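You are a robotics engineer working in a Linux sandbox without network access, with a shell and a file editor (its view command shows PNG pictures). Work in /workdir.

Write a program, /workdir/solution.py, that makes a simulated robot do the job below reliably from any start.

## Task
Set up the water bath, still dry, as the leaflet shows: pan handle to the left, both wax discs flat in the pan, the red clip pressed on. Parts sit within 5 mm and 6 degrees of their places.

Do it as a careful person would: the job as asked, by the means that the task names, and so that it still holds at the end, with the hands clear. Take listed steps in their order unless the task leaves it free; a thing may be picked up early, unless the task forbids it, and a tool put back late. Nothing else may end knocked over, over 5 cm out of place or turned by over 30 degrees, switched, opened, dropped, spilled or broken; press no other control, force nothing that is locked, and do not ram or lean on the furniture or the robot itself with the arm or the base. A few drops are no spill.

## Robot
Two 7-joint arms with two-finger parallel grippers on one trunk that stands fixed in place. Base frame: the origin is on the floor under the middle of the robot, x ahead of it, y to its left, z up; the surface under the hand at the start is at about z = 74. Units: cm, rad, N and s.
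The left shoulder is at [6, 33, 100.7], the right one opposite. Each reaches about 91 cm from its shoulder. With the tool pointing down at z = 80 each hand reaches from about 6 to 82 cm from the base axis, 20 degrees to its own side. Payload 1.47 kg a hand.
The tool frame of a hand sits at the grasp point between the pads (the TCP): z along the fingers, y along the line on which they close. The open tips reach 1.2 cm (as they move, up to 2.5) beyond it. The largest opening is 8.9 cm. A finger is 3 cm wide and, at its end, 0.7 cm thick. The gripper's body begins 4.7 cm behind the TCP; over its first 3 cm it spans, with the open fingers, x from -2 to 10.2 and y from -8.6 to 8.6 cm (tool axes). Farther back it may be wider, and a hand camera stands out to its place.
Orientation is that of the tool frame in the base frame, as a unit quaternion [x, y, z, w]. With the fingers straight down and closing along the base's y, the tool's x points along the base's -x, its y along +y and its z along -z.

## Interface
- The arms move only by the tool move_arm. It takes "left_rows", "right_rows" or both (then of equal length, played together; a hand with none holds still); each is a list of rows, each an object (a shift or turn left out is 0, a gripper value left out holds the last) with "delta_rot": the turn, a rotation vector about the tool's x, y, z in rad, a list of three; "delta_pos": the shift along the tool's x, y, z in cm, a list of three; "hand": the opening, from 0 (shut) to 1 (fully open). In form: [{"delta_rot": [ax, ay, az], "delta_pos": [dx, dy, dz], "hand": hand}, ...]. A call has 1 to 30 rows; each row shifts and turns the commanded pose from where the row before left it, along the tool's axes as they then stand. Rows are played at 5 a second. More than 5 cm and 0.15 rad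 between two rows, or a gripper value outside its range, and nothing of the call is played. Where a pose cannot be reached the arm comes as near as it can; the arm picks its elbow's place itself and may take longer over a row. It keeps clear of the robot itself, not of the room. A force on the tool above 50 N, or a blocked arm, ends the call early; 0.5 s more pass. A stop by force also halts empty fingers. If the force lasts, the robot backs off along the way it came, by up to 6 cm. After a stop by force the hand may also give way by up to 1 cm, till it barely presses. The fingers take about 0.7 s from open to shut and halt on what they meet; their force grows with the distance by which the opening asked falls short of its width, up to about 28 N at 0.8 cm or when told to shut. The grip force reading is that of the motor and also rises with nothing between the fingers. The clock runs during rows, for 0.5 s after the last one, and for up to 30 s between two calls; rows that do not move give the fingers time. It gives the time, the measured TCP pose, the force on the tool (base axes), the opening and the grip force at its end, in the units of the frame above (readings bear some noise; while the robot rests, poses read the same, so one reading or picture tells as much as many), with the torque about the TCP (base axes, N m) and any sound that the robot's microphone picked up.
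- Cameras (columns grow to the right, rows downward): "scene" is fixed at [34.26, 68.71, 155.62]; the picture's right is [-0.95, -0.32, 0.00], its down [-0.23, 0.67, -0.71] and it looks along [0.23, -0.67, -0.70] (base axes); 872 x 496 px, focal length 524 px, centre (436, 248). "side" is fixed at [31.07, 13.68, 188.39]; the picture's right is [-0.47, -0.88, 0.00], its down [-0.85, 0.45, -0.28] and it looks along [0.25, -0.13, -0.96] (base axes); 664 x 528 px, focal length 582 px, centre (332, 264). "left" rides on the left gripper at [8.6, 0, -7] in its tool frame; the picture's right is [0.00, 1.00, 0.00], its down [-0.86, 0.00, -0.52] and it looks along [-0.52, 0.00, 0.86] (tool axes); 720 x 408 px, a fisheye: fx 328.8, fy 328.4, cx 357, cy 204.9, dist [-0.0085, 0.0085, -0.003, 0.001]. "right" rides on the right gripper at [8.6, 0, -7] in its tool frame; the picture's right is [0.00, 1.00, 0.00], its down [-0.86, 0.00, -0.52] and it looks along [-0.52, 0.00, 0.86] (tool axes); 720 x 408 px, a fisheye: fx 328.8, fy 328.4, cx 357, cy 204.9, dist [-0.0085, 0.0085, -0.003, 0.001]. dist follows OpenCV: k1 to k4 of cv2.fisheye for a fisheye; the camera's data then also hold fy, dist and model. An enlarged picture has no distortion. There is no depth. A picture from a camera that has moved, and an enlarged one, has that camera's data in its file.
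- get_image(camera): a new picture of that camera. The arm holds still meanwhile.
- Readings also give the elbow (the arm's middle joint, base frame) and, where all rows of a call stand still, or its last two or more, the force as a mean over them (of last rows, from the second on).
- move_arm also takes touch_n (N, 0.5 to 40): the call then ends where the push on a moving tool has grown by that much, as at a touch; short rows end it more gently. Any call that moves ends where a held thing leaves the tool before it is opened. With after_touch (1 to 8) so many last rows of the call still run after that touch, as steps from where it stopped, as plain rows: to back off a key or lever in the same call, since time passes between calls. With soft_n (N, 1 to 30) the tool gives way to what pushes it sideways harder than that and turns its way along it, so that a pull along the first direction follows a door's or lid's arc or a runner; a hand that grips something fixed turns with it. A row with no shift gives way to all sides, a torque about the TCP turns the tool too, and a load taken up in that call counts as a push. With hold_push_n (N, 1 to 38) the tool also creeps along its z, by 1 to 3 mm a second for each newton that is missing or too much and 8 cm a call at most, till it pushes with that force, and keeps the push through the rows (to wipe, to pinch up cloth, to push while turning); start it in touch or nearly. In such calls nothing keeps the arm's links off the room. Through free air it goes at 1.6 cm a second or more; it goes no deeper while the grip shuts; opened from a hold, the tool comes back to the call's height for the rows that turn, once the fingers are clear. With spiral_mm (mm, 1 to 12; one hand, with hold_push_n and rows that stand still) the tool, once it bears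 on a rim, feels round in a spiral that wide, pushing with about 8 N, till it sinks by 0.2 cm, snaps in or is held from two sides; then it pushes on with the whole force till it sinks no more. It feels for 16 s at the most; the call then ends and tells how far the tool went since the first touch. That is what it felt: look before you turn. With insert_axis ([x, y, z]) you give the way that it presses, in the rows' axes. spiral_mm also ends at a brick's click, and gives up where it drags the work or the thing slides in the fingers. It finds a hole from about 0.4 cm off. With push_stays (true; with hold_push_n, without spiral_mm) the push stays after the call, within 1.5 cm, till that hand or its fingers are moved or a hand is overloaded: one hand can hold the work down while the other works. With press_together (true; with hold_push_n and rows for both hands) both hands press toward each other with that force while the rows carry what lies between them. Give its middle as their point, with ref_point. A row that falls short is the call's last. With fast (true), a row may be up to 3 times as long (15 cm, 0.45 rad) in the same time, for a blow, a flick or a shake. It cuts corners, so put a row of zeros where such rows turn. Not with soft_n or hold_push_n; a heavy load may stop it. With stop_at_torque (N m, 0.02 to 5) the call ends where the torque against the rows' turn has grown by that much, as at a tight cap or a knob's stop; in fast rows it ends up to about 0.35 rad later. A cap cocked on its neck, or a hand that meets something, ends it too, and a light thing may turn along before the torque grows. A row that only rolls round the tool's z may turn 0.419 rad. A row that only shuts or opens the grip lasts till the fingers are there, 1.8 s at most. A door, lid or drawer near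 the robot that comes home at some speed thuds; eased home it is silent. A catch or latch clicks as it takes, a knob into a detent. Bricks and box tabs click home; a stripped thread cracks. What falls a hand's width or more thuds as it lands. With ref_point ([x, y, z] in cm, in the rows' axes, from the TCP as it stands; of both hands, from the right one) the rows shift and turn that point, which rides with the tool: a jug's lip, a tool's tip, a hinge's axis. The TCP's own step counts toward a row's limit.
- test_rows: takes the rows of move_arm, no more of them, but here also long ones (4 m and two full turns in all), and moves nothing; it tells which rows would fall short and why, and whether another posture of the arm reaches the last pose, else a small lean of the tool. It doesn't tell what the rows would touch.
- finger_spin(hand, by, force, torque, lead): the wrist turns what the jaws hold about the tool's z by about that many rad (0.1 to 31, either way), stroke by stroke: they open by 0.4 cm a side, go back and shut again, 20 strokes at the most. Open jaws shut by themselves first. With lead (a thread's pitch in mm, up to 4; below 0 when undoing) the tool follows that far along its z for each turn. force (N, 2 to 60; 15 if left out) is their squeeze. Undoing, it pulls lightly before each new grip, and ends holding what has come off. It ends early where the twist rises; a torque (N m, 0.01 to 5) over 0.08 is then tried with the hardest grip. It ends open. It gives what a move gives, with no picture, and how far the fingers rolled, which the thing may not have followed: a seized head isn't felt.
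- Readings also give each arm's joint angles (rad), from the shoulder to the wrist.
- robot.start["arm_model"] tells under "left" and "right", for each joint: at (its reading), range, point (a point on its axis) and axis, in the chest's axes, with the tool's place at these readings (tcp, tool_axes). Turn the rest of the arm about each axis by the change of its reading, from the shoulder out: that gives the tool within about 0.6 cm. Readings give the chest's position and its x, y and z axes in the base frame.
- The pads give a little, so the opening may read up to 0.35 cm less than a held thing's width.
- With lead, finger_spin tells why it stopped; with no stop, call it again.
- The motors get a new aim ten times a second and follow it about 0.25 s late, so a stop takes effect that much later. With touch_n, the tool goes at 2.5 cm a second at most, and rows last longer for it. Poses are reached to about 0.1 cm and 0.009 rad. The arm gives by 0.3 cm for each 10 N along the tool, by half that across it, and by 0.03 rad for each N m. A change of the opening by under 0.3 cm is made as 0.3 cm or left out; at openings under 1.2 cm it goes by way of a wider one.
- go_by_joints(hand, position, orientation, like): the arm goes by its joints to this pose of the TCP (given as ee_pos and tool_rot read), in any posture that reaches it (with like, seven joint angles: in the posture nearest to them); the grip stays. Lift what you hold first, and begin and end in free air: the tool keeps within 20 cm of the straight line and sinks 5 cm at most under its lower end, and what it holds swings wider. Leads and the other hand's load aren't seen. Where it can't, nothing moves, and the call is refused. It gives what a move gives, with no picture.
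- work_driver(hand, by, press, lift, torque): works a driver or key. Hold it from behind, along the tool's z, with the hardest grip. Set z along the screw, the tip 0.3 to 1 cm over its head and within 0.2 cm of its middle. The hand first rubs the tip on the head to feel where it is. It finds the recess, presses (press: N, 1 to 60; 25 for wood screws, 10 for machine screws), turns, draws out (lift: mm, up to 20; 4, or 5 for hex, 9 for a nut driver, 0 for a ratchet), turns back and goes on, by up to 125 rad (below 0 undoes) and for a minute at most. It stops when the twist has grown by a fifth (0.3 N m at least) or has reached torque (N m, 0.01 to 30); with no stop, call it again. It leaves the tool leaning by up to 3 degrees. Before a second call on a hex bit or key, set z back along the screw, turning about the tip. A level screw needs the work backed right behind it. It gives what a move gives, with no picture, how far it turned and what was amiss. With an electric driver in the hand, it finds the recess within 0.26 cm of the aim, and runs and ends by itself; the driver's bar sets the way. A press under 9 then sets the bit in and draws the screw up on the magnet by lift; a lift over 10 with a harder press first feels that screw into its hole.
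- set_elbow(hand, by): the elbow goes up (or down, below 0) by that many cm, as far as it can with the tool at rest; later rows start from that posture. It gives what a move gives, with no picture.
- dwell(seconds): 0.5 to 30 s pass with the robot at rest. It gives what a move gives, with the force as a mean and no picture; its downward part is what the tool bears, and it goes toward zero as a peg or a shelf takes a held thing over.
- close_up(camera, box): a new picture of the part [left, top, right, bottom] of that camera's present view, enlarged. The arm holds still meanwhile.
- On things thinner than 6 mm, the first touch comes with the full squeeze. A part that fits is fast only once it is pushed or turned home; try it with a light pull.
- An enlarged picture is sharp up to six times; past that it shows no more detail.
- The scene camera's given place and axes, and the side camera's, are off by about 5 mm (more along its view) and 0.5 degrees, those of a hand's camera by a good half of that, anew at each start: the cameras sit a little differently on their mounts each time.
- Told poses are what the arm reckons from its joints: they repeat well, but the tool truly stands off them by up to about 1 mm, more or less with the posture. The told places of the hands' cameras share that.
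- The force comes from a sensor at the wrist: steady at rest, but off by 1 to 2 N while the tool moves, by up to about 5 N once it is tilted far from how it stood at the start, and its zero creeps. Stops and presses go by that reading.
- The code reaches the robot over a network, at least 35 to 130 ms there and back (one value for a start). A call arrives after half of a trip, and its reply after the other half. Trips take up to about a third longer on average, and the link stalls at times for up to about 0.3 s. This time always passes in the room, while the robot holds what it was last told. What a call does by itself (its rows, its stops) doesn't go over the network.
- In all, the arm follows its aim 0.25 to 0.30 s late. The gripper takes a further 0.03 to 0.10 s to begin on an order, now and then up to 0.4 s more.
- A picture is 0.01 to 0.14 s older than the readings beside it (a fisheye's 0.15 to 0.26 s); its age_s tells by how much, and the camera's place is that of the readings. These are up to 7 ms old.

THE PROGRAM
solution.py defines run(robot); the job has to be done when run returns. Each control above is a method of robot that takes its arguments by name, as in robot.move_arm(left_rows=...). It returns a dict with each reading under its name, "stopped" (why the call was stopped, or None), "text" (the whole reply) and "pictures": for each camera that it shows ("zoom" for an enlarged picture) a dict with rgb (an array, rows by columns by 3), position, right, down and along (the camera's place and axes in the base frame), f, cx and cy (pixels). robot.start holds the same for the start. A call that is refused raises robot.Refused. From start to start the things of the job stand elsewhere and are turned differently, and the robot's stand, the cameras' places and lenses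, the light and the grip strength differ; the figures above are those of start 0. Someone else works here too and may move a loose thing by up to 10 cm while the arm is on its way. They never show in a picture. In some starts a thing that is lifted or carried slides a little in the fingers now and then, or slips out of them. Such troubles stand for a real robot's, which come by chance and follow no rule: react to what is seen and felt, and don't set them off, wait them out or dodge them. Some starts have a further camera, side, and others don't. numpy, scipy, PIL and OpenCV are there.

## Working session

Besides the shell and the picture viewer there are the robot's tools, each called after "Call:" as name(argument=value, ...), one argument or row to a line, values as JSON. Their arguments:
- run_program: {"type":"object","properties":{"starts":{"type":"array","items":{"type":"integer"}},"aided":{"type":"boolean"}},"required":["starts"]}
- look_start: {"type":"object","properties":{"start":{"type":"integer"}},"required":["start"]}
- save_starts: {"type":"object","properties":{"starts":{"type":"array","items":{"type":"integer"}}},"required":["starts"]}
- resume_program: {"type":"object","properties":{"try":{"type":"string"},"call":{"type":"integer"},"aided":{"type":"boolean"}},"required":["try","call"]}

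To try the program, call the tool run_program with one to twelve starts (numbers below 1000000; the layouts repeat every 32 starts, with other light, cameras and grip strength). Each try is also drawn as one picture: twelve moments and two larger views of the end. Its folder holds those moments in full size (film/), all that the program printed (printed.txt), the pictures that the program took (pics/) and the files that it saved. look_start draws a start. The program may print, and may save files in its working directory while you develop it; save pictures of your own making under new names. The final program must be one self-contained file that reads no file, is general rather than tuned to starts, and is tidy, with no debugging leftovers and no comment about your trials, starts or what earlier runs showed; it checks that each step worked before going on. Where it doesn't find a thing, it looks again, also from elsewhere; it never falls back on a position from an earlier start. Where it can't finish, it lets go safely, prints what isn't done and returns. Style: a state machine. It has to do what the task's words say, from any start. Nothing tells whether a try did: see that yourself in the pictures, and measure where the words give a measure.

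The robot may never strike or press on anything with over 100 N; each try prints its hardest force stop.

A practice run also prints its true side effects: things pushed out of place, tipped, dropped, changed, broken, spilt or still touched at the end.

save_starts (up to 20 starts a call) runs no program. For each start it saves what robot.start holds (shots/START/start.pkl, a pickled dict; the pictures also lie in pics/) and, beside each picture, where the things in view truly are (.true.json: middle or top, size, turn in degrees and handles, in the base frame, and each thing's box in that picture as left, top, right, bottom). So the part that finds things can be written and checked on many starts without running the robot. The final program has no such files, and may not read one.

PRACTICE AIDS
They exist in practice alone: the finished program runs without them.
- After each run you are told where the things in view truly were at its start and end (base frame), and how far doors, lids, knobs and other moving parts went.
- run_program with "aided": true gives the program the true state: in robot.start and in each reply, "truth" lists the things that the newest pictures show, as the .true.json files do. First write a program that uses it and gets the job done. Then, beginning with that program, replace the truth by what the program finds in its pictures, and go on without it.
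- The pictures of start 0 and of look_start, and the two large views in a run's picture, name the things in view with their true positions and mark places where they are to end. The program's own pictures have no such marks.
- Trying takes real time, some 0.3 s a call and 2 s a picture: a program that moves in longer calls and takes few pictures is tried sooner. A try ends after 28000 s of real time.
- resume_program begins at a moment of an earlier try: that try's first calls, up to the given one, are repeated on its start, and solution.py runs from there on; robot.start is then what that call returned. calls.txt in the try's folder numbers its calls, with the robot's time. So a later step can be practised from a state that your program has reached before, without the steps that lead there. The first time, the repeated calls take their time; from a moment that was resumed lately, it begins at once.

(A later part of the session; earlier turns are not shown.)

```bash
cd /workdir; cat src/70_planner.py
```

```text
# ---------------------------------------------------------------------------------------------
# Planning
# ---------------------------------------------------------------------------------------------

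LEAST_ROOM, TRAVEL_ROOM, STANDOFF_ROOM = 0.15, 1.5, 2.0
TRAVEL_HEIGHT, LIFT = 4.0, 4.5
HEADROOM = Shape([Tube(0, 0.2, 1, 16)])


@dataclass
class Hold:
    """A hand on a part that lies at `place`.  Opened to `gap`, the hand comes and goes along
    the shift `standoff`."""
    arm: Arm
    grasp: Grasp
    place: np.ndarray
    gap: float
    standoff: np.ndarray
    cost: float

    @property
    def tool(self):
        return self.place @ self.grasp.tool


def reach_costs(arm, tools, rise):
    """The strain of taking each tool pose and of rising from it; infinite out of reach."""
    costs = np.full(len(tools), np.inf)
    slant = angle_between(tools[:, :3, 2], -EZ)
    index = np.flatnonzero(slant < 80 * DEG)
    if len(index):
        low, low_reached = arm.chain.solve(tools[index])
        high, high_reached = arm.chain.solve(tools[index] + pose(rise * EZ) - np.eye(4), low)
        strain = np.maximum(arm.chain.strain(low), arm.chain.strain(high)) + 0.8 * slant[index] ** 3
        costs[index] = np.where(low_reached & high_reached, strain, np.inf)
    return costs


class Site:
    """The ways for an arm to hold a part at one of some poses, of which lower ones are better.
    With a `hover`, the part is put there from that high above; with none, it is taken away."""

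    def __init__(self, arm, shape, grasps, places, things, ground, hover=None):
        self.arm, self.shape, self.grasps, self.places = arm, shape, grasps, np.array(places)
        self.things, self.ground, self.hover = things, ground, hover
        self.openings = (0.7, 1.6) if hover else (1.6, 0.8)
        self._costs, self._holds = {}, {}

    def bar(self, indices):
        self._costs.update((index, np.array([np.inf])) for index in indices)

    def least_costs(self, indices):
        """Lower bounds for the costs of some grasps."""
        fresh = [index for index in indices if index not in self._costs]
        if fresh:
            tools = self.places @ np.array([self.grasps[index].tool for index in fresh])[:, None]
            costs = reach_costs(self.arm, tools.reshape(-1, 4, 4), self.hover or LIFT)
            heights = self.places[:, 2, 3] - self.places[:, 2, 3].min()
            self._costs.update(zip(fresh, costs.reshape(len(fresh), -1) + heights))
        return np.array([self._costs[index].min() for index in indices])

    def hold(self, index):
        """The best hold with one of the grasps, or None."""
        if index not in self._holds:
            self.least_costs([index])
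            best, costs = None, self._costs[index]
            for k in np.argsort(costs):
                if costs[k] >= (best.cost - 0.3 if best else np.inf):
                    break
                hold = self._try(self.grasps[index], self.places[k], costs[k])
                if hold and (best is None or hold.cost < best.cost):
                    best = hold
            self._holds[index], self._costs[index] = best, np.array([best.cost if best else np.inf])
        return self._holds[index]

    def _try(self, grasp, place, cost):
        tool, shut = place @ grasp.tool, hand_shape(grasp.width)
        if clearance(shut, tool, self.ground, 1) < 0.1 or any(
                clearance(shut, shifted(tool, up * EZ), self.things, 1) < LEAST_ROOM
                for up in np.arange(0, self.hover or 1, 1.5)):
            return None
        sunk = 0.0 if self.hover else clearance(self.shape, place, self.things, 0)
        ways = [-tool[:3, 2], unit(EZ - tool[2, 1] * tool[:3, 1])]
        if sunk < -0.3 and tilt(place) < 15 * DEG:
            ways = [place[:3, 2]]
        elif angle_between(*ways) < 5 * DEG:
            ways.pop()
        best = None
        for extra, way in itertools.product(self.openings, ways):
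            gap = min(grasp.width + extra, FULL_GAP)
            room, length = self._way_out(hand_shape(gap), tool, way, place, sunk)
            total = cost + 3 * max(0.4 * self.openings[0] - room, 0) + 0.2 * (extra > self.openings[0])
            if room >= LEAST_ROOM and (best is None or total < best.cost) \
                    and self.arm.chain.solve([shifted(tool, length * way)])[1][0]:
                best = Hold(self.arm, grasp, place, gap, length * way, total)
            if best and room >= 0.4 * extra:
                break
        return best

    def _way_out(self, hand, tool, way, place, sunk):
        """The least room of the open hand along a way, and how far it must go to be clear.  A part
        that is taken along may be as much `sunk` into its stand as it is at first."""
        things, least = self.things + [(self.shape, place)], np.inf
        for length in (0, 1, 2, 3, 4.5, 6, 7.5, 9, 10.5, 12, 14, 16, 18):
            room = clearance(hand, shifted(tool, length * way), things, STANDOFF_ROOM)
            least, clear = min(least, room), room >= STANDOFF_ROOM
            if length and not self.hover and least >= LEAST_ROOM:
                carried = clearance(self.shape, shifted(place, length * way), self.things, TRAVEL_ROOM)
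                if carried < sunk - 0.2:
                    break
                clear = clear and carried >= TRAVEL_ROOM and length * way[2] > TRAVEL_HEIGHT + 0.2
            if clear or least < LEAST_ROOM:
                return least, length
        return 0.0, 0.0


def best_move(sources, targets, limit=np.inf):
    """The cheapest pair of holds, with one arm and one grasp, from some sites to others."""
    options = []
    for source, target in zip(sources, targets):
        indices = np.arange(len(source.grasps))
        bounds = source.least_costs(indices) + [grasp.cost for grasp in source.grasps]
        indices = indices[np.isfinite(bounds)]
        options += [(bound, index, source, target)
                    for index, bound in zip(indices, bounds[indices] + target.least_costs(indices))]
    best = None
    for bound, index, source, target in sorted(options, key=lambda option: option[0]):
        if bound >= limit:
            break
        pick = source.hold(index)
        put = pick and target.hold(index)
        if put and pick.grasp.cost + pick.cost + put.cost < limit:
            best = Move(pick, put)
            limit = best.cost - 0.2
    return best


@dataclass
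class Move:
    pick: Hold
    put: Hold

    @property
    def cost(self):
        return self.pick.grasp.cost + self.pick.cost + self.put.cost


class Planner:
    """Chooses how a part gets to its seat: at once, or by way of a free spot on the board."""

    def __init__(self, scene, arms, part, grasps=None):
        self.scene, self.arms, self.part, self.grasps = scene, arms, part, grasps or part.grasps
        self.now, self.then = scene.things(part), scene.things_at_turn(part)
        self.sources = self.sites([part.pose], self.now)
        self.seats = self.seat_sites(part.alike(scene.seat(part)))

    def seat_sites(self, seats):
        sites = self.sites([shifted(T, fall * EZ) for T in seats for fall in self.part.falls],
                           self.then, self.part.hover)
        for site in sites:
            site.bar([index for index, grasp in enumerate(self.grasps) if not grasp.seats])
        return sites

    def sites(self, places, things, hover=None):
        return [Site(arm, self.part.shape, self.grasps, places, things, self.scene.ground(), hover)
                for arm in self.arms]

    def direct(self, limit=np.inf):
        """The move to the seat, once it is the part's turn."""
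        return best_move(self.sites([self.part.pose], self.then), self.seats, limit)

    def hold_in_place(self):
        """A hold on the part that leaves it where it is, or None."""
        sites = self.sites([self.part.pose], self.now, 1.0)
        move = best_move(sites, sites)
        return move and move.pick

    def free_spots(self, stance):
        """Groups of poses on the board in which the part would lie clear of all else, best first."""
        shape, warmer = self.part.shape, self.scene.warmer.pose
        spots = []
        for x, y in itertools.product(range(-32, 33, 4), range(-13, 12, 4)):
            places, rooms = [], []
            for yaw in yaws(8):
                R = turn(yaw * EZ) @ stance
                T = pose((x, y, 0) - R @ shape.centre * [1, 1, 0] - (shape.outline @ R[2]).min() * EZ, R)
                if np.all(BOARD.solids[0].distance(apply(T, shape.outline) * [1, 1, 0] - EZ) < 0):
                    places.append(warmer @ T)
                    rooms.append(clearance(shape, places[-1], self.now + self.then, 7))
            places = [T for T, room in zip(places, rooms) if room > 1.5]
            if places:
                way = separation(places[0], self.part.pose)[0]
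                spots.append((0.05 * way + 0.06 * abs(x) - np.sum(rooms) / 8, places))
        return [places for _, places in sorted(spots, key=lambda spot: spot[0])]

    def by_spot(self, limit, stance=None, targets=None):
        """A move to a spot from which the seat, or other targets, can be reached, for less than
        `limit` in all."""
        stance = self.part.looks.stances[0] if stance is None else stance
        best = None
        for tried, places in enumerate(self.free_spots(stance)[:20]):
            for place in places:
                first = best_move(self.sources, self.sites(self.part.alike(place), self.now, LIFT), limit)
                second = first and best_move(self.sites([place], self.then), targets or self.seats, limit - first.cost)
                if second:
                    best, limit = first, first.cost + second.cost
            if best and tried >= 1:
                break
        return best

    def detour(self):
        """A move to a spot from which the part can go on, with the part as nearly righted as can be."""
        stances = [self.part.looks.stances[0]]
        if angle_between(self.part.pose[2, :3], stances[0][2]) > 20 * DEG:
            stances += [*self.part.halfway, self.part.pose[:3, :3]]
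        better = []
        for stance in stances:
            move = self.by_spot(np.inf, stance, better and self.sites(better, self.now, LIFT))
            if move:
                return move
            better += [T for places in self.free_spots(stance)[:4] for T in places]
        return None

    def slides(self, way):
        """The shifts along a level way over which the part can slide without meeting a thing or falling."""
        part, under = self.part, self.now + self.scene.ground()
        least = min(clearance(part.shape, shifted(part.pose, 0.5 * EZ), self.now, 1), 0.3) - 0.1

        def free(shift):
            below = [part.foot + shift - 0.5 * EZ]
            return (clearance(part.shape, shifted(part.pose, shift + 0.5 * EZ), self.now, 1) >= least
                    and any(shape.gap_to(apply(inverse(T), below), 1) <= 0.3 for shape, T in under))

        return list(itertools.takewhile(free, np.outer(np.arange(0.7, 13, 0.7), way)))

    def tips_behind(self, way):
        """Grasps that put the shut fingertips just behind the part, for a push along `way`."""
        part, tips = self.part, []
        for point, tip in itertools.product((part.foot, part.top - 1.2 * EZ), LOOSE_TOUCHES):
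            tool, room = shifted(tip.tool, point), -1.0
            while room < 0.2:
                tool = shifted(tool, (room - 0.3) * way)
                room = max(clearance(hand_shape(0.7), tool, [(part.shape, part.pose)], 1), -0.3)
            tips.append(Grasp(inverse(part.pose) @ tool, 0, tip.cost + tool[2, 3] - tip.tool[2, 3] - part.foot[2]))
        return tips

    def tips_on_top(self, _way):
        """Grasps that put the shut fingertips just over the part."""
        part = self.part
        return [Grasp(inverse(part.pose) @ shifted(tip.tool, part.top), 0, tip.cost) for tip in LOOSE_TOUCHES]

    def shove(self, tips):
        """The fingertips at the part, before and after they slide it to more room; or None."""
        part = self.part

        def worth(shift):
            return clearance(HEADROOM, pose(part.top + shift), self.now, 9) - 0.15 * np.linalg.norm(shift)

        bests = [max(shifts, key=worth) for shifts in map(self.slides, ring_points(12)) if shifts]
        for shift in sorted(bests, key=worth, reverse=True):
            if worth(shift) < worth(np.zeros(3)) + 0.2:
                break
            planner = Planner(self.scene, self.arms, part, tips(unit(shift)))
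            move = best_move(*[planner.sites([shifted(part.pose, share * shift)], self.now, 1.0) for share in (0, 1)])
            if move and all(clearance(hand_shape(0), shifted(move.pick.tool, share * shift), self.now, 1) > LEAST_ROOM
                            for share in np.linspace(0, 1, 8)):
                return move
        return None


class NoWay(Trouble):
    """A hand cannot be taken to where it is wanted."""


def route(arm, target, bodies, scene, things):
    """Tool poses that lead to a target.  The straight way is raised and drawn towards the shoulder,
    as far as reach and the things in the way ask; if that won't do, the tool is also leant.
    `bodies` are the (shape, pose) pairs that ride with the tool."""
    first, last = arm.chain.solve([arm.aim, target])[0]
    first[6] = arm.joints[6] + wrap(first[6] - arm.joints[6])
    count = int(max(separation(arm.aim, target)[0] / 3, np.abs(last - first).max() / 0.13)) + 2
    line = arm.chain.forward(np.linspace(first, last, count))[0]
    line[:, :3, 3] = np.linspace(arm.aim[:3, 3], target[:3, 3], count)
    line[0], line[-1] = arm.aim, target
    inward = unit((arm.chain.points[0] - line[count // 2, :3, 3]) * [1, 1, 0])
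    grid = np.tile(line[:, None, None], (1, 16, 5, 1, 1))
    grid[..., :3, 3] += 1.5 * np.arange(16)[:, None, None] * EZ + 2.5 * np.arange(5)[:, None] * inward
    seeds = np.tile(np.linspace(first, last, count)[:, None, None], (1, 16, 5, 1))
    reached = np.zeros(grid.shape[:3], bool)
    reached[[0, -1], 0, 0] = True
    for _ in range(6):
        reached[~reached] = arm.chain.solve(grid[~reached], seeds[~reached])[1]
        path = shortest_path(grid, reached, bodies, things, scene.board_level + TRAVEL_HEIGHT)
        if path or reached.all():
            break
        grid[~reached, :3, :3] = turn(5 * DEG * np.cross(EZ, inward)) @ grid[~reached, :3, :3]
    if not path:
        raise NoWay(f"the {arm.side} hand finds no free way")
    return path


def shortest_path(grid, reached, bodies, things, floor):
    """The poses from the first to the last of a grid's lowest line, or None.  Where there is
    little room, or under the `floor`, the path only goes straight up or down."""
    start, goal = (0, 0, 0), (len(grid) - 1, 0, 0)

    @lru_cache(maxsize=None)
    def room(node):
        return min(clearance(shape, grid[node] @ T, things, TRAVEL_ROOM) for shape, T in bodies)

    def roomy(node):
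        lowest = min(apply(grid[node] @ T, shape.outline)[:, 2].min() for shape, T in bodies)
        return lowest > floor and room(node) >= TRAVEL_ROOM

    def length(a, b):
        return np.linalg.norm(np.subtract(a, b) * [3, 1.5, 3.5])

    queue, done = [(0.0, 0.0, [start])], set()
    while queue:
        _, cost, path = heapq.heappop(queue)
        node = path[-1]
        sideways = len(path) > 1 and node[::2] != path[-2][::2]
        if node in done or (sideways and not roomy(node)) \
                or room(node) < min(LEAST_ROOM, room(start) - 0.1, room(goal) - 0.1):
            continue
        if node == goal:
            return [grid[step] for step in path[1:]]
        done.add(node)
        steps = itertools.product((0, 1), (-1, 0, 1), (-1, 0, 1)) if roomy(node) else ((0, -1, 0), (0, 1, 0))
        for step in steps:
            ahead = tuple(int(k) for k in np.add(node, step))
            if min(ahead) >= 0 and np.all(np.less(ahead, reached.shape)) and reached[ahead] and ahead not in done:
                further = cost + length(node, ahead)
                heapq.heappush(queue, (further + 1.2 * length(ahead, goal), further, path + [ahead]))
    return None


def vantages(arm, shape, T, things, ground, attitudes, room):
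    """Two tool poses, with some `room` about the hand, from which its camera sees much of a
    thing from different sides; or none.  `attitudes` are the outward yaws and the leans to try."""
    centre, tools, costs = apply(T, shape.centre), [], []
    for further, yaw, lean in itertools.product((0, 6, 14), *attitudes):
        R = tool_down(yaw * arm.outward * DEG, lean * DEG)
        eye = centre - (15 + 1.3 * shape.radius + further) * R @ CAMERA_MOUNT[:3, 2]
        tools.append(camera_over(eye, R))
        costs.append(0.06 * further)
    tools = np.array(tools)
    costs += reach_costs(arm, tools, 1.5)
    eyes, joints = (tools @ CAMERA_MOUNT)[:, :3, 3], arm.chain.solve(tools)[0]
    for k in np.flatnonzero(np.isfinite(costs)):
        if clearance(hand_shape(FULL_GAP), tools[k], things + ground + [(shape, T)], room) < room:
            costs[k] = np.inf
        else:
            edges = apply(T, shape.edges[facing_edges(shape, apply(inverse(T), eyes[k])), :3])
            costs[k] += 5 * np.mean(~in_sight(edges, eyes[k], things + [(fingers_shape(FULL_GAP), tools[k])]))
    apart = angle_between(eyes[:, None] - centre, eyes[None] - centre)
    pairs = ((costs + 0.15 * np.linalg.norm(joints - arm.joints, axis=1))[:, None] + costs[None]
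             + 0.15 * np.linalg.norm(joints[:, None] - joints[None], axis=2)
             + 6 * np.maximum(40 * DEG - apart, 0))
    return [tools[k] for k in np.unravel_index(pairs.argmin(), pairs.shape) if np.isfinite(pairs.min())]
```

```bash
cd /workdir; cat src/80_skills.py
```

```text
# ---------------------------------------------------------------------------------------------
# Skills
# ---------------------------------------------------------------------------------------------

WORKSPACE = np.array([(36, -62, 72), (100, 62, 88)])
FIRST_STATIONS = [((61, 40, 115), 0, 22), ((61, 13, 115), 0, 22)]
LAST_STATIONS = [((54, 48, 116), -50, 15), ((64, 24, 112), -80, 25), ((57, 9, 114), -20, 30)]
TOP_VIEWS = range(0, 360, 30), (0, 18, 36, 54)
SIDE_VIEWS = range(30, 151, 15), (-36, -24, -12, 0)
GOOD_SCORE, SURE_SCORE = 0.45, 0.7
TOUCH, FIRM_TOUCH, MOST_PUSH = 2.5, 7.0, 45.0


class Lost(Trouble):
    """A thing is not where it was believed to be."""


class Worker:
    """Moves the arms about the scene, looks at it, and keeps what is known of it up to date."""

    def __init__(self, robot):
        self.arms = [Arm(robot, side) for side in ("left", "right")]
        self.scene = Scene()
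        self.arm = None
        self.held = None
        self.grip = None

    def arms_for(self, T):
        """The arms, the better one to work at a pose with first; the one at work is favoured."""
        return sorted(self.arms, key=lambda arm: np.linalg.norm(arm.chain.points[0] - T[:3, 3]) - 8 * (arm is self.arm))

    def travel(self, arm, target, gap=None):
        """Take a hand through free air to a pose, with the other hand out of the way."""
        if self.arm not in (None, arm) or (arm.swivel > 1.2 and not self.held):
            self.park()
        self.arm = arm
        load = [(self.held.shape, inverse(self.grip.tool))] if self.held else []
        self.steer(arm, target, self.scene.things(self.held), gap, load)

    def steer(self, arm, target, things, gap, load=()):
        bodies = [(hand_shape(min(arm.gap, gap or FULL_GAP)), np.eye(4)), *load]
        arm.follow(route(arm, target, bodies, self.scene, things), gap=gap)
        if target is arm.parking and arm.swivel > 0.4:
            arm.go_by_joints(target)
        elif 0.4 < arm.swivel < 1.3 and arm.joints[1] > 0.3:
            arm.raise_elbow()

    def park(self):
        if self.arm:
            self.steer(self.arm, self.arm.parking, self.scene.things(), FULL_GAP)
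        self.arm = None

    # Looking

    def stations(self, thorough):
        """Rounds of (arm, tool pose) to look from: over the workspace, over the bath, and from elsewhere."""
        def spread(stations):
            return [(arm, pose((x, y * arm.outward, z), tool_down(yaw * arm.outward * DEG, lean * DEG)))
                    for arm in sorted(self.arms, key=lambda arm: arm is not self.arm)
                    for (x, y, z), yaw, lean in stations]

        yield spread(FIRST_STATIONS), not thorough
        if self.scene.warmer.pose is not None:
            arm = self.arms_for(self.scene.warmer.pose)[0]
            tools = [camera_over(self.scene.warmer.pose[:3, 3] + shift, tool_down(-30 * DEG * arm.outward, lean * DEG))
                     for shift, lean in (((1, 0, 42), 30), ((-9, 5 * arm.outward, 39), 45))]
            yield [(arm, tool) for tool in tools], True
        yield spread(LAST_STATIONS), True

    def survey(self, thorough):
        """Look over the workspace and find all that is not in its place yet."""
        views = []
        for stations, enough in self.stations(thorough):
            for arm, tool in stations:
                self.travel(arm, tool, FULL_GAP)
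                if not arm.calibrated:
                    arm.calibrate()
                    arm.set_gap(FULL_GAP)
                views.append(arm.look())
            if self.find_fixtures(views) and enough and self.find_parts(views):
                return

    def find_fixtures(self, views):
        scene = self.scene
        if scene.warmer.pose is None or scene.warmer.misses:
            fit = search(WARMER_LOOKS, views, [(Evidence(views, *WORKSPACE), np.arange(77, 83.1, 0.8))], [])
            if fit is None:
                return False
            scene.warmer.pose = levelled(fit.pose, WARMER.centre)
        else:
            self.follow_board(views)
        if scene.leaflet is None:
            behind = apply(scene.warmer.pose, BOARD.outline)[:, 0].max() + 1.5
            evidence = Evidence(views, (behind, *WORKSPACE[0, 1:]), WORKSPACE[1])
            fit = search(LEAFLET_LOOKS, views, [(evidence, [scene.table_level])], [], SLIDING)
            scene.leaflet = (LEAFLET, fit.pose) if fit else (LEAFLET_ROOM, scene.warmer.pose @ LEAFLET_ROOM_PLACE)
        return True

    def follow_board(self, views):
        """If the board has been shifted, take all that stands on it to have gone along."""
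        warmer = self.scene.warmer
        fit = warmer.fit([warmer.pose], views, self.scene.things(warmer), SLIDING)
        if fit.score > GOOD_SCORE and separation(fit.pose, warmer.pose)[0] > 0.35:
            change = fit.pose @ inverse(warmer.pose)
            for part in [warmer] + self.scene.parts:
                if part.pose is not None:
                    part.pose = change @ part.pose

    def area_around(self, views, centre, half_width, top):
        """Evidence about a point, and all the heights up to `top` at which a thing may lie."""
        low = centre * [1, 1, 0] + (-half_width, -half_width, WORKSPACE[0, 2])
        high = centre * [1, 1, 0] + (half_width, half_width, top)
        return Evidence(views, low, high), np.arange(self.scene.table_level, top, 0.65)

    def find_parts(self, views):
        """Search the board and the table, and at any height the bath and where a part last was."""
        scene = self.scene
        loose = {part: part.pose for part in scene.parts if not part.placed}
        for part in loose:
            part.pose = None
        top = max(apply(T, shape.outline)[:, 2].max() for shape, T in scene.things() if shape.radius < 15)
        areas = [(Evidence(views, *WORKSPACE), (scene.board_level, scene.table_level)),
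                 self.area_around(views, scene.warmer.pose[:3, 3], 14, top + 1)]
        for part, last in loose.items():
            others = scene.things()
            hints = [scene.warmer.pose @ stand for stand in part.stands if not part.picks]
            hints += [scene.seat(part)] * scene.in_turn(part) * (part.picks > 0) + [last] * (last is not None)
            nearby = [] if last is None else [self.area_around(views, last[:3, 3], 14, scene.board_level + 6)]
            fit = search(part.looks, views, areas + nearby, others, hints=hints, misses=part.misses)
            if fit:
                part.pose = part.settled(fit, views, others).pose
                if abs(part.pose[2, 3] - scene.board_level) < 0.3:
                    part.pose[2, 3] = scene.board_level
        lower, upper = scene.discs
        if not lower.placed and upper.pose is not None and (
                lower.pose is None or separation(upper.pose, scene.seat(lower))[0] < 2):
            lower.pose, upper.pose = upper.pose, lower.pose
        return all(part.pose is not None for part in loose)

    def inspect(self, part):
        """Measure a part's pose from close by.  If it fits poorly, see whether it lies otherwise."""
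        scene, others = self.scene, self.scene.things(part)
        views = self.close_views(part)
        fit = part.settled(part.fit([part.pose], views, others), views, others)
        if fit.score < SURE_SCORE and part.base is not None:
            centre = apply(part.pose, part.shape.centre)
            area = self.area_around(views, centre, 2 * part.shape.radius + 2, centre[2] + 1)
            found = search(part.looks, views, [area], others, sure=1.0)
            starts = [fit.pose @ pose(R=turn(spin * EZ)) for spin in both(7 * DEG)]
            for start in starts + ([found.pose] if found else []):
                other = part.settled(part.fit([start], views, others), views, others)
                if other.score > fit.score + 0.06:
                    fit = other
        if fit.score < GOOD_SCORE or np.nanmin(fit.scores) < GOOD_SCORE - 0.1:
            part.misses.append(part.pose)
            raise Lost(f"the {part.name} is not where it was")
        part.pose = fit.pose
        lower, upper = scene.discs
        if part is upper and lower.placed:
            starts = [lower.pose] + [shifted(lower.pose, shift) for shift in 0.5 * ring_points(6)]
            fit = lower.fit(starts, views, scene.things(lower), SHIFTING)
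            if fit.score > SURE_SCORE and fit.count > 20:
                lower.pose = fit.pose

    def close_views(self, part):
        """Close-ups of a part from two sides, by the first arm that gets there."""
        scene = self.scene
        for arm in self.arms_for(part.pose):
            views = []
            with suppress(NoWay):
                for tool in vantages(arm, part.shape, part.pose, scene.things(part), scene.ground(), TOP_VIEWS, 3):
                    self.travel(arm, tool, FULL_GAP)
                    views.append(arm.look(part.outline(1.2)))
            if views:
                return views
        raise Trouble(f"no hand can look at the {part.name} from close by")

    def glance(self, part):
        """Follow a part at rest in one more view; returns how far it lay off."""
        view, others = self.arm.look(part.outline(1.2)), self.scene.things(part)
        if len(visible_edges(part.shape, part.pose, view, others)) < 30:
            return 0.0
        fit = part.fit([part.pose], [view], others, SHIFTING if part.placed else SLIDING)
        if fit.score < GOOD_SCORE:
            raise Lost(f"the {part.name} is not where it was")
        moved, part.pose = separation(part.pose, fit.pose)[0], fit.pose
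        return moved

    def measure_grip(self):
        """See how the held part sits in the fingers."""
        arm, part, in_tool = self.arm, self.held, inverse(self.grip.tool)
        part.pose = arm.tool @ in_tool
        view = arm.look(part.outline(1.15))
        tool = arm.seen_tool
        axes = np.kron(np.eye(2), tool[:3, :3])
        starts = [tool @ pose(slide * EZ, turn(swing * DEG * EY)) @ in_tool
                  for slide, swing in [(0, swing) for swing in either_way(6, 14, 25)] + [(0.4, 0)]]
        fit = part.fit(starts, [view], self.scene.things(part), axes @ IN_FINGERS @ axes.T)
        if fit.score < GOOD_SCORE:
            raise Trouble(f"the {part.name} is not seen in the fingers")
        part.pose, self.grip = fit.pose, Grasp(inverse(fit.pose) @ tool, self.grip.width)

    def watch(self):
        """With the other hand's camera, see from the side how the held part stands over its base.
        Only what shows across the lines of sight is trusted."""
        holder, part, scene = self.arm, self.held, self.scene
        watcher = next(arm for arm in self.arms if arm is not holder)
        part.pose = holder.tool @ inverse(self.grip.tool)
        hand, views = [(hand_shape(holder.gap), holder.tool)], []
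        points = np.vstack([part.outline(1.4), scene.seat(part)[:3, 3] + 2.5 * ring_points(8) - 3 * EZ])
        tools = vantages(watcher, part.shape, part.pose, scene.things(part) + hand, scene.ground(), SIDE_VIEWS, 5)
        try:
            with suppress(NoWay):
                for tool in tools:
                    self.steer(watcher, tool, scene.things() + hand, FULL_GAP)
                    views.append(watcher.look(points))
        finally:
            if tools:
                self.steer(watcher, watcher.parking, scene.things() + hand, FULL_GAP)
        fits = {thing: thing.fit([thing.pose], views, scene.things(thing) + hand, hold)
                for thing, hold in ((part, FREE), (part.base, LEVEL))}
        if min(fit.score for fit in fits.values()) < GOOD_SCORE:
            return
        sights = unit([view.eye - scene.seat(part)[:3, 3] for view in views])
        across = len(views) * np.eye(3) - sights.T @ sights
        for thing, fit in fits.items():
            shift = fit.pose[:3, 3] - thing.pose[:3, 3]
            thing.pose = shifted(fit.pose, -np.linalg.solve(np.eye(3) + 20 * across, shift))
        self.grip = Grasp(inverse(part.pose) @ holder.tool, self.grip.width)

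    # Handling

    def feel_towards(self, target, way, slow=0.8):
        """Move to a pose, slowly over the last stretch along `way`.  Returns whether a touch ended it."""
        stopped = None
        if (target[:3, 3] - self.arm.aim[:3, 3]) @ unit(way) > slow:
            stopped = self.arm.move([shifted(target, -slow * unit(way))], step=0.4, touch_n=TOUCH)
        return bool(stopped or self.arm.move([target], step=0.12, touch_n=TOUCH))

    def approach(self, part, hold, gap):
        """Bring a hand to its standoff.  Returns whether the part still lies as planned."""
        self.travel(hold.arm, shifted(hold.tool, hold.standoff), gap)
        return self.glance(part) < 0.5

    def grasp(self, part, hold):
        """From the standoff, close the fingers on a part."""
        arm, tool = hold.arm, part.pose @ hold.grasp.tool
        self.arm.follow([shifted(tool, hold.standoff)])
        if self.feel_towards(tool, -hold.standoff) and separation(arm.tool, tool)[0] > 0.3:
            arm.move([shifted(tool, hold.standoff)])
            raise Lost(f"the fingers met something on their way to the {part.name}")
        if not arm.squeeze(hold.grasp.width) or abs(arm.gap - hold.grasp.width) > 0.45:
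            arm.set_gap(hold.gap)
            arm.move([shifted(tool, hold.standoff)])
            raise Lost(f"the fingers missed the {part.name}")
        self.held, self.grip = part, hold.grasp

    def lift(self, shift):
        start = self.arm.aim
        self.arm.follow([shifted(start, up * EZ) for up in (0.2, 0.6)] + [shifted(start, shift)], step=1.2)

    def lower(self, hold, beyond):
        """Lower the held part till it touches, or is so far `beyond` the place of a hold.  Where
        it catches on the way, try next where the way in is then most likely to be; where it has
        begun to go in, push more firmly."""
        arm, part, axes = self.arm, self.held, hold.place[:3, :2]
        doubt, steps = np.array(part.doubt), np.linspace(-3, 3, 61)
        grid = np.stack(np.meshgrid(steps, steps, indexing="ij"), axis=-1)
        offsets, belief = grid * doubt, np.exp(-0.5 * np.sum(grid ** 2, axis=-1))
        reach = np.hypot(0.7 * np.array(part.play), 0.025) / (doubt * (steps[1] - steps[0]))
        rim = -np.inf
        for _ in range(int(5 * np.prod(doubt / part.play)) + 1):
            chance = ndimage.gaussian_filter(belief, reach, mode="constant")
            goal = shifted(hold.tool, axes @ offsets[np.unravel_index(chance.argmax(), chance.shape)])
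            over, under = shifted(goal, (arm.aim[2, 3] - goal[2, 3]) * EZ), shifted(goal, -beyond * EZ)
            stopped = arm.move([over, under], step=0.13, touch_n=TOUCH)
            rim = max(rim, arm.tool[2, 3])
            if stopped and goal[2, 3] + part.guided < arm.tool[2, 3] < rim - 0.12:
                stopped = arm.move([under], step=0.13, touch_n=FIRM_TOUCH)
            miss = arm.tool[:3, 3] - hold.tool[:3, 3]
            if stopped and not arm.squeeze(self.grip.width):
                raise Trouble(f"the {part.name} slipped out")
            if not stopped or miss[2] < part.guided:
                return
            belief *= 1 - 0.85 * np.exp(-0.5 * np.sum(((offsets - miss @ axes) / part.play) ** 2, axis=-1))
            arm.move([shifted(arm.aim, (rim + 0.35 - arm.aim[2, 3]) * EZ)])
        self.lift(1.5 * EZ)
        raise Trouble(f"the {part.name} catches on its way down")

    def release(self, hold):
        """Open the fingers and draw them back."""
        arm, part = self.arm, self.held
        part.pose, self.held = arm.tool @ inverse(self.grip.tool), None
        arm.set_gap(hold.gap)
        self.arm.follow([shifted(arm.aim, hold.standoff)], step=1.0)

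    def touch(self, hold):
        """Set the shut fingertips on a part.  Returns whether they met it."""
        self.travel(hold.arm, shifted(hold.tool, hold.standoff), 0)
        self.arm.follow([hold.tool], step=0.5)
        return self.feel_towards(shifted(hold.tool, -1.5 * EZ), -EZ, 1.8)

    def leave(self, hold):
        """Draw the shut fingertips back from a touch."""
        self.arm.move([shifted(self.arm.aim, 0.8 * EZ)], step=0.4)
        self.arm.rest()
        self.arm.follow([shifted(hold.tool, hold.standoff)], step=1.0)

    def slide(self, hold, shift, push):
        """Set the shut fingertips on a part and draw it along.  Returns whether they met it."""
        met = self.touch(hold)
        if met:
            self.arm.move([self.arm.aim] * 4 + [shifted(self.arm.aim, shift)], step=0.4, hold_push_n=push)
        return met

    def shove(self, move):
        """Set the shut fingertips down beside a part and push it along.  Returns by what shift."""
        hold, arm = move.pick, move.pick.arm
        shift = (move.put.place - hold.place)[:3, 3]
        self.travel(arm, shifted(hold.tool, hold.standoff), 0)
        if not self.feel_towards(hold.tool, -hold.standoff):
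            arm.move([shifted(move.put.tool, 0.4 * unit(shift))], step=0.4, touch_n=FIRM_TOUCH)
        arm.move([shifted(arm.aim, -0.4 * unit(shift))])
        done = unit(shift) * max((arm.tool - hold.tool)[:3, 3] @ unit(shift), 0)
        arm.follow([shifted(arm.aim, move.put.standoff if np.any(done) else hold.standoff)], step=1.0)
        return done

    def push_home(self):
        """From a touch, bear down harder and harder till something snaps.  The arm's give to the
        sides is made up for, as it would tip the work.  Returns whether it snapped."""
        arm = self.arm
        touch, unloaded, zero, arm.heard = arm.tool, arm.aim, arm.push, ""
        while "snap" not in arm.heard and arm.push - zero < MOST_PUSH and touch[2, 3] - arm.tool[2, 3] < 1.5:
            step = 0.8 * np.concatenate([touch[:3, 3] - arm.tool[:3, 3], rotvec(touch[:3, :3] @ arm.tool[:3, :3].T)])
            step[2] = -0.25
            if arm.move([nudged(arm.aim, step, arm.aim[:3, 3])]):
                break
        arm.move([unloaded], step=0.4)
        return "snap" in arm.heard

    def withdraw(self, things):
        """Rise from whatever the hand has come to, as far as there is room between some things.
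        An empty hand may also draw back along its fingers."""
        arm = self.arm
        hand, arm.aim = hand_shape(arm.gap), arm.tool
        ways = [EZ] if self.held else [EZ, -arm.aim[:3, 2]]
        least, path = min(LEAST_ROOM, clearance(hand, arm.aim, things, 1) - 0.1), [arm.aim]
        while len(path) <= 10 and path[-1][2, 3] < self.scene.board_level + 24:
            steps = [shifted(path[-1], way) for way in ways]
            rooms = np.where(arm.chain.solve(steps)[1], [clearance(hand, T, things, 1) for T in steps], -np.inf)
            if rooms.max() < least:
                break
            path.append(steps[rooms.argmax()])
        arm.move(path, step=1.1)

    def set_down(self, place=None):
        """Put the held part on the board, at best at a given place."""
        planner = Planner(self.scene, [self.arm], self.held, [self.grip])
        stances = (self.held.looks.stances[0], (self.arm.tool @ inverse(self.grip.tool))[:3, :3])
        spots = (self.held.alike(T) for stance in stances for places in planner.free_spots(stance) for T in places)
        for places in itertools.chain([] if place is None else [[place]], spots):
            raised = [shifted(T, up * EZ) for T in places for up in (0, 0.3, 0.7, 1.5, 3)]
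            hold = planner.sites(raised, planner.now, LIFT)[0].hold(0)
            if hold:
                with suppress(NoWay):
                    self.travel(self.arm, shifted(hold.tool, LIFT * EZ))
                    self.feel_towards(shifted(hold.tool, -3.5 * EZ), -EZ, 4.5)
                    self.release(hold)
                    return
        self.let_go()

    def free_hand(self):
        """Get the hand that was at work empty and clear."""
        arm, part = self.arm, self.held
        if arm is None:
            return
        if part:
            part.pose = arm.tool @ inverse(self.grip.tool)
            if not arm.squeeze(self.grip.width):
                self.held = None
                self.scene.let_fall(part)
            elif part.placed:
                self.feel_towards(shifted(arm.aim, -1.5 * EZ), -EZ, 1.5)
                arm.set_gap(self.grip.width + 0.7)
                self.held = part = None
        self.withdraw(self.scene.things(part))
        if self.held:
            self.set_down()

    def let_go(self):
        """Lower what the hand holds till it touches, and open."""
        arm = self.arm
        self.feel_towards(shifted(arm.aim, (self.scene.table_level - arm.aim[2, 3]) * EZ), -EZ)
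        arm.set_gap(self.grip.width + 1.0)
        self.held.pose, self.held = arm.tool @ inverse(self.grip.tool), None
        self.withdraw(self.scene.things())
```

```bash
cd /workdir; cat src/90_job.py
```

```text
# ---------------------------------------------------------------------------------------------
# The job
# ---------------------------------------------------------------------------------------------

WANTED, ENOUGH, ALLOWED = (0.3, 2.8 * DEG), (0.42, 4.5 * DEG), (0.5, 6 * DEG)
AWKWARD, NEAR, LEAST_NUDGE = 3.5, 0.9, 0.15
MOST_PICKS, MOST_ADJUSTMENTS, MOST_TROUBLES = 14, 8, 24


class State(Enum):
    START = auto()
    SURVEY = auto()
    CHOOSE = auto()
    CHECK = auto()
    PLAN = auto()
    CLEAR = auto()
    SHOVE = auto()
    PICK = auto()
    SET_DOWN = auto()
    CARRY = auto()
    ALIGN = auto()
    PLACE = auto()
    PRESS = auto()
    ADJUST = auto()
    NUDGE = auto()
    REVIEW = auto()
    RECOVER = auto()
    FINISH = auto()
    END = auto()


class Job:
    """The state machine.  Each state is a method that returns the next state."""

    def __init__(self, robot):
        self.robot, self.worker = robot, Worker(robot)
        self.scene = self.worker.scene
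        self.part = self.move = self.put = None
        self.measured = self.to_seat = self.snapped = self.reviewed = False
        self.foreseen = set()
        self.troubles = 0

    def run(self, state=State.START):
        while state is not State.END:
            try:
                state = getattr(self, state.name.lower())()
            except (Trouble, self.robot.Refused) as trouble:
                print(f"{state.name.lower()}: {trouble}")
                if state in (State.PICK, State.CARRY, State.ALIGN, State.PLACE):
                    self.move.pick.grasp.cost += 0.7
                self.troubles += 1
                state = State.RECOVER if self.troubles < MOST_TROUBLES else State.FINISH

    def planner(self, part, grasps=None):
        return Planner(self.scene, self.worker.arms, part, grasps)

    def start(self):
        for arm in self.worker.arms:
            arm.go_by_joints(arm.parking)
        return State.SURVEY

    def survey(self):
        """Find everything that is loose, and measure the warmer, on which all else is centred."""
        warmer = self.scene.warmer
        self.worker.survey(thorough=self.troubles > 0)
        if warmer.pose is None:
            raise Trouble("the warmer is not in sight")
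        if not self.measured:
            self.worker.inspect(warmer)
            self.measured, warmer.misses = True, []
        return State.REVIEW

    def choose(self):
        """Put right what sits a little off.  Else take the leaflet's next part, unless a later
        one has to be moved out of a spot that will be too tight by its turn."""
        scene = self.scene
        lower, upper = scene.discs
        for self.part in scene.in_sight():
            if self.part.follows or self.part is lower or self.part.adjustments >= MOST_ADJUSTMENTS:
                continue
            built_on = any(part.placed for part in scene.after(self.part))
            limits = ENOUGH if built_on or self.part.adjustments > 2 else WANTED
            if not all(scene.within(part, *limits) for part in (scene.discs if self.part is upper else [self.part])):
                return State.NUDGE if self.part is upper else State.ADJUST
        waiting = [part for part in scene.parts if not part.placed]
        if not waiting:
            return State.FINISH if self.reviewed else State.REVIEW
        self.part = waiting[0]
        if self.part.pose is None:
            raise Lost(f"the {self.part.name} is not in sight")
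        for later in waiting[1:]:
            if later.pose is not None and later not in self.foreseen and later.shape.radius < 5:
                self.foreseen.add(later)
                if self.planner(later).direct(AWKWARD) is None:
                    self.part = later
                    break
        return State.CHECK

    def check(self):
        """See from close by whether the part is in its seat."""
        scene, part = self.scene, self.part
        if part is scene.clip and scene.in_turn(part) and not part.picks:
            self.worker.inspect(part.base)
        self.worker.inspect(part)
        part.placed = scene.in_turn(part) and scene.seated(part)
        if part.placed and part is scene.clip and not self.snapped:
            part.placed = False
            return State.PRESS
        return State.CHOOSE if part.placed else State.PLAN

    def plan(self):
        scene, part = self.scene, self.part
        if part.picks >= MOST_PICKS:
            return State.FINISH
        planner = self.planner(part)
        direct, detour = planner.direct(), None
        if direct is None:
            detour = planner.detour()
        elif direct.cost > AWKWARD and not part.picks:
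            detour = planner.by_spot(direct.cost - 0.5)
        self.move, self.to_seat = detour or direct, detour is None
        if detour is None and not scene.in_turn(part):
            return State.CHOOSE
        return State.PICK if self.move else State.CLEAR

    def clear(self):
        """Set aside a loose neighbour of a part that cannot be grasped."""
        for other in self.scene.neighbours(self.part):
            self.worker.inspect(other)
            move = self.planner(other).detour()
            if move and other.picks < MOST_PICKS / 2:
                self.part, self.move, self.to_seat = other, move, False
                return State.PICK
        return State.SHOVE

    def shove(self):
        """Push a part out of a spot that is too tight for any grasp, or else drag it by its top."""
        worker, part, planner = self.worker, self.part, self.planner(self.part)
        part.picks += 1
        if move := planner.shove(planner.tips_behind):
            part.pose = shifted(part.pose, worker.shove(move))
        elif move := planner.shove(planner.tips_on_top):
            worker.slide(move.pick, (move.put.place - part.pose)[:3, 3], 3.0)
            worker.leave(move.put)
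            part.pose = move.put.place
        else:
            raise Trouble(f"the {part.name} cannot be grasped where it lies")
        return State.CHECK

    def pick(self):
        worker, part, hold = self.worker, self.part, self.move.pick
        if not worker.approach(part, hold, hold.gap):
            return State.CHECK
        part.picks, part.adjustments, part.misses, self.reviewed = part.picks + 1, 0, [], False
        worker.grasp(part, hold)
        worker.lift(hold.standoff)
        worker.measure_grip()
        self.put = self.move.put
        return State.CARRY if self.to_seat else State.SET_DOWN

    def set_down(self):
        self.worker.set_down(self.put.place)
        if separation(self.part.pose, self.put.place)[0] > 2.0:
            self.move.pick.grasp.cost += 1.0
        return State.CHOOSE

    def plan_put(self):
        """The hold that seats the part as it now sits in the fingers, at best turned as planned."""
        worker, part = self.worker, self.part
        seat = part.nearest_alike(self.scene.seat(part), self.put.place)
        if part.placed:
            return replace(self.put, grasp=worker.grip, place=seat)
        planner = Planner(self.scene, [worker.arm], part, [worker.grip])
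        for site in planner.seat_sites([seat]) + planner.seats:
            if site.hold(0):
                return site.hold(0)
        raise Trouble(f"the {part.name} sits badly in the fingers")

    def hover(self):
        """Take the part over its seat.  Returns by what distance and angle it had to be moved."""
        worker = self.worker
        self.put = self.plan_put()
        above = shifted(self.put.tool, self.part.hover * EZ)
        distance, angle = separation(worker.arm.aim, above)
        if distance < 1.2 and angle < 8 * DEG:
            worker.arm.follow([above], step=0.5, turn_step=0.05)
        else:
            worker.travel(worker.arm, above)
        return distance, angle

    def carry(self):
        """Bring the part over its seat, till the camera sees it there."""
        worker, part = self.worker, self.part
        self.hover()
        for _ in range(4):
            worker.measure_grip()
            worker.glance(part.base)
            distance, angle = self.hover()
            if distance < 0.3 and angle < 2 * DEG:
                return State.ALIGN if part.follows else State.PLACE
        raise Trouble(f"the {part.name} does not stay put in the fingers")

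    def align(self):
        """Line a close-fitting part up with its base, as the other hand's camera sees them."""
        for _ in range(4):
            self.worker.watch()
            distance, angle = self.hover()
            if distance < 0.5 and angle < 3 * DEG:
                return State.PLACE
        raise Trouble(f"the {self.part.name} does not stay put in the fingers")

    def place(self):
        """Lower the part onto its seat, and let go."""
        worker, part = self.worker, self.part
        if not (part.follows or part.falls[0]):
            worker.lower(self.put, -NEAR)
            worker.measure_grip()
            self.put = self.plan_put()
        seat = self.scene.seat(part)
        worker.lower(self.put, 0 if self.put.place[2, 3] > seat[2, 3] + 0.1 else 0.5)
        worker.release(self.put)
        part.pose = shifted(part.pose, (seat[2, 3] - part.pose[2, 3]) * EZ)
        if not part.placed:
            return State.CHECK
        for rider in self.scene.parts:
            if rider.rests_on(part):
                rider.pose = part.pose @ inverse(self.move.pick.place) @ rider.pose
        return State.REVIEW

    def press(self):
        """Press the clip home with the shut fingertips."""
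        worker, clip = self.worker, self.part
        clip.pose = pose(clip.pose[:3, 3], clip.base.pose[:3, :3])
        hold = self.planner(clip, CLIP_TOUCHES).hold_in_place()
        if hold is None:
            raise Trouble("the clip cannot be reached to press it")
        self.snapped, self.reviewed = worker.touch(hold) and worker.push_home(), False
        worker.leave(hold)
        if not self.snapped:
            hold.grasp.cost += 1.0
            raise Trouble("the clip did not snap on")
        worker.travel(hold.arm, hold.arm.aim, FULL_GAP)
        clip.placed = True
        return State.REVIEW

    def adjust(self):
        """Lift a seated part a little, with all that it carries, to place it better."""
        worker, part = self.worker, self.part
        hold = self.planner(part).hold_in_place()
        part.adjustments += 1 if hold else MOST_ADJUSTMENTS
        if hold is None:
            return State.CHOOSE
        self.move, self.put, self.reviewed = Move(hold, hold), hold, False
        hold.grasp.cost += 0.3
        if not worker.approach(part, hold, hold.gap):
            return State.REVIEW
        worker.grasp(part, hold)
        worker.lift(NEAR * EZ)
        return State.PLACE

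    def nudge(self):
        """Slide the wax discs with the shut fingertips: under a light push the upper one slides
        on the lower one, and under a firm push both go together.  Where the fingers cannot get
        at them, the pan is moved instead."""
        worker, (lower, upper) = self.worker, self.scene.discs
        hold = self.planner(upper, DISC_TOUCHES).hold_in_place()
        low, high = [(self.scene.seat(disc) - disc.pose)[:3, 3] * [1, 1, 0] for disc in (lower, upper)]
        alone = np.linalg.norm(high - low) > WANTED[0] and upper.adjustments % 2 == 0
        shift, push, discs = (high - low, 1.0, [upper]) if alone else ((high + low) / 2, 5.0, [lower, upper])
        upper.adjustments += 1 if hold else MOST_ADJUSTMENTS
        if hold is None and not self.scene.within(upper.base, LEAST_NUDGE, WANTED[1]):
            self.part = upper.base
            return State.ADJUST
        if hold is None or np.linalg.norm(shift) < LEAST_NUDGE:
            return State.CHOOSE
        self.reviewed = False
        if worker.slide(hold, 1.15 * shift, push):
            for disc in discs:
                disc.pose = shifted(disc.pose, shift)
        worker.leave(hold)
        return State.CHECK

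    def review(self):
        """Look over what has been built."""
        scene, in_sight = self.scene, self.scene.in_sight()
        for part in scene.parts:
            if part.placed and part.follows:
                part.pose = scene.seat(part)
            if part in in_sight:
                part.placed = False
                self.worker.inspect(part)
                part.placed = scene.seated(part)
        self.reviewed = True
        return State.CHOOSE

    def recover(self):
        self.worker.free_hand()
        self.foreseen.clear()
        return State.SURVEY

    def finish(self):
        """Leave both hands empty and clear, and tell what is not done."""
        worker, scene = self.worker, self.scene
        with suppress(Trouble, self.robot.Refused):
            worker.free_hand()
        with suppress(Trouble, self.robot.Refused):
            if worker.held:
                worker.let_go()
            worker.park()
        faults = [f"the {part.name} is not {'within its tolerance' if part.placed else 'in place'}"
                  for part in scene.parts if not (part.placed and scene.within(part, *ALLOWED))]
        print("Not done: " + "; ".join(faults) if faults else "The water bath is set up.")
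        return State.END


def run(robot):
    Job(robot).run()
```

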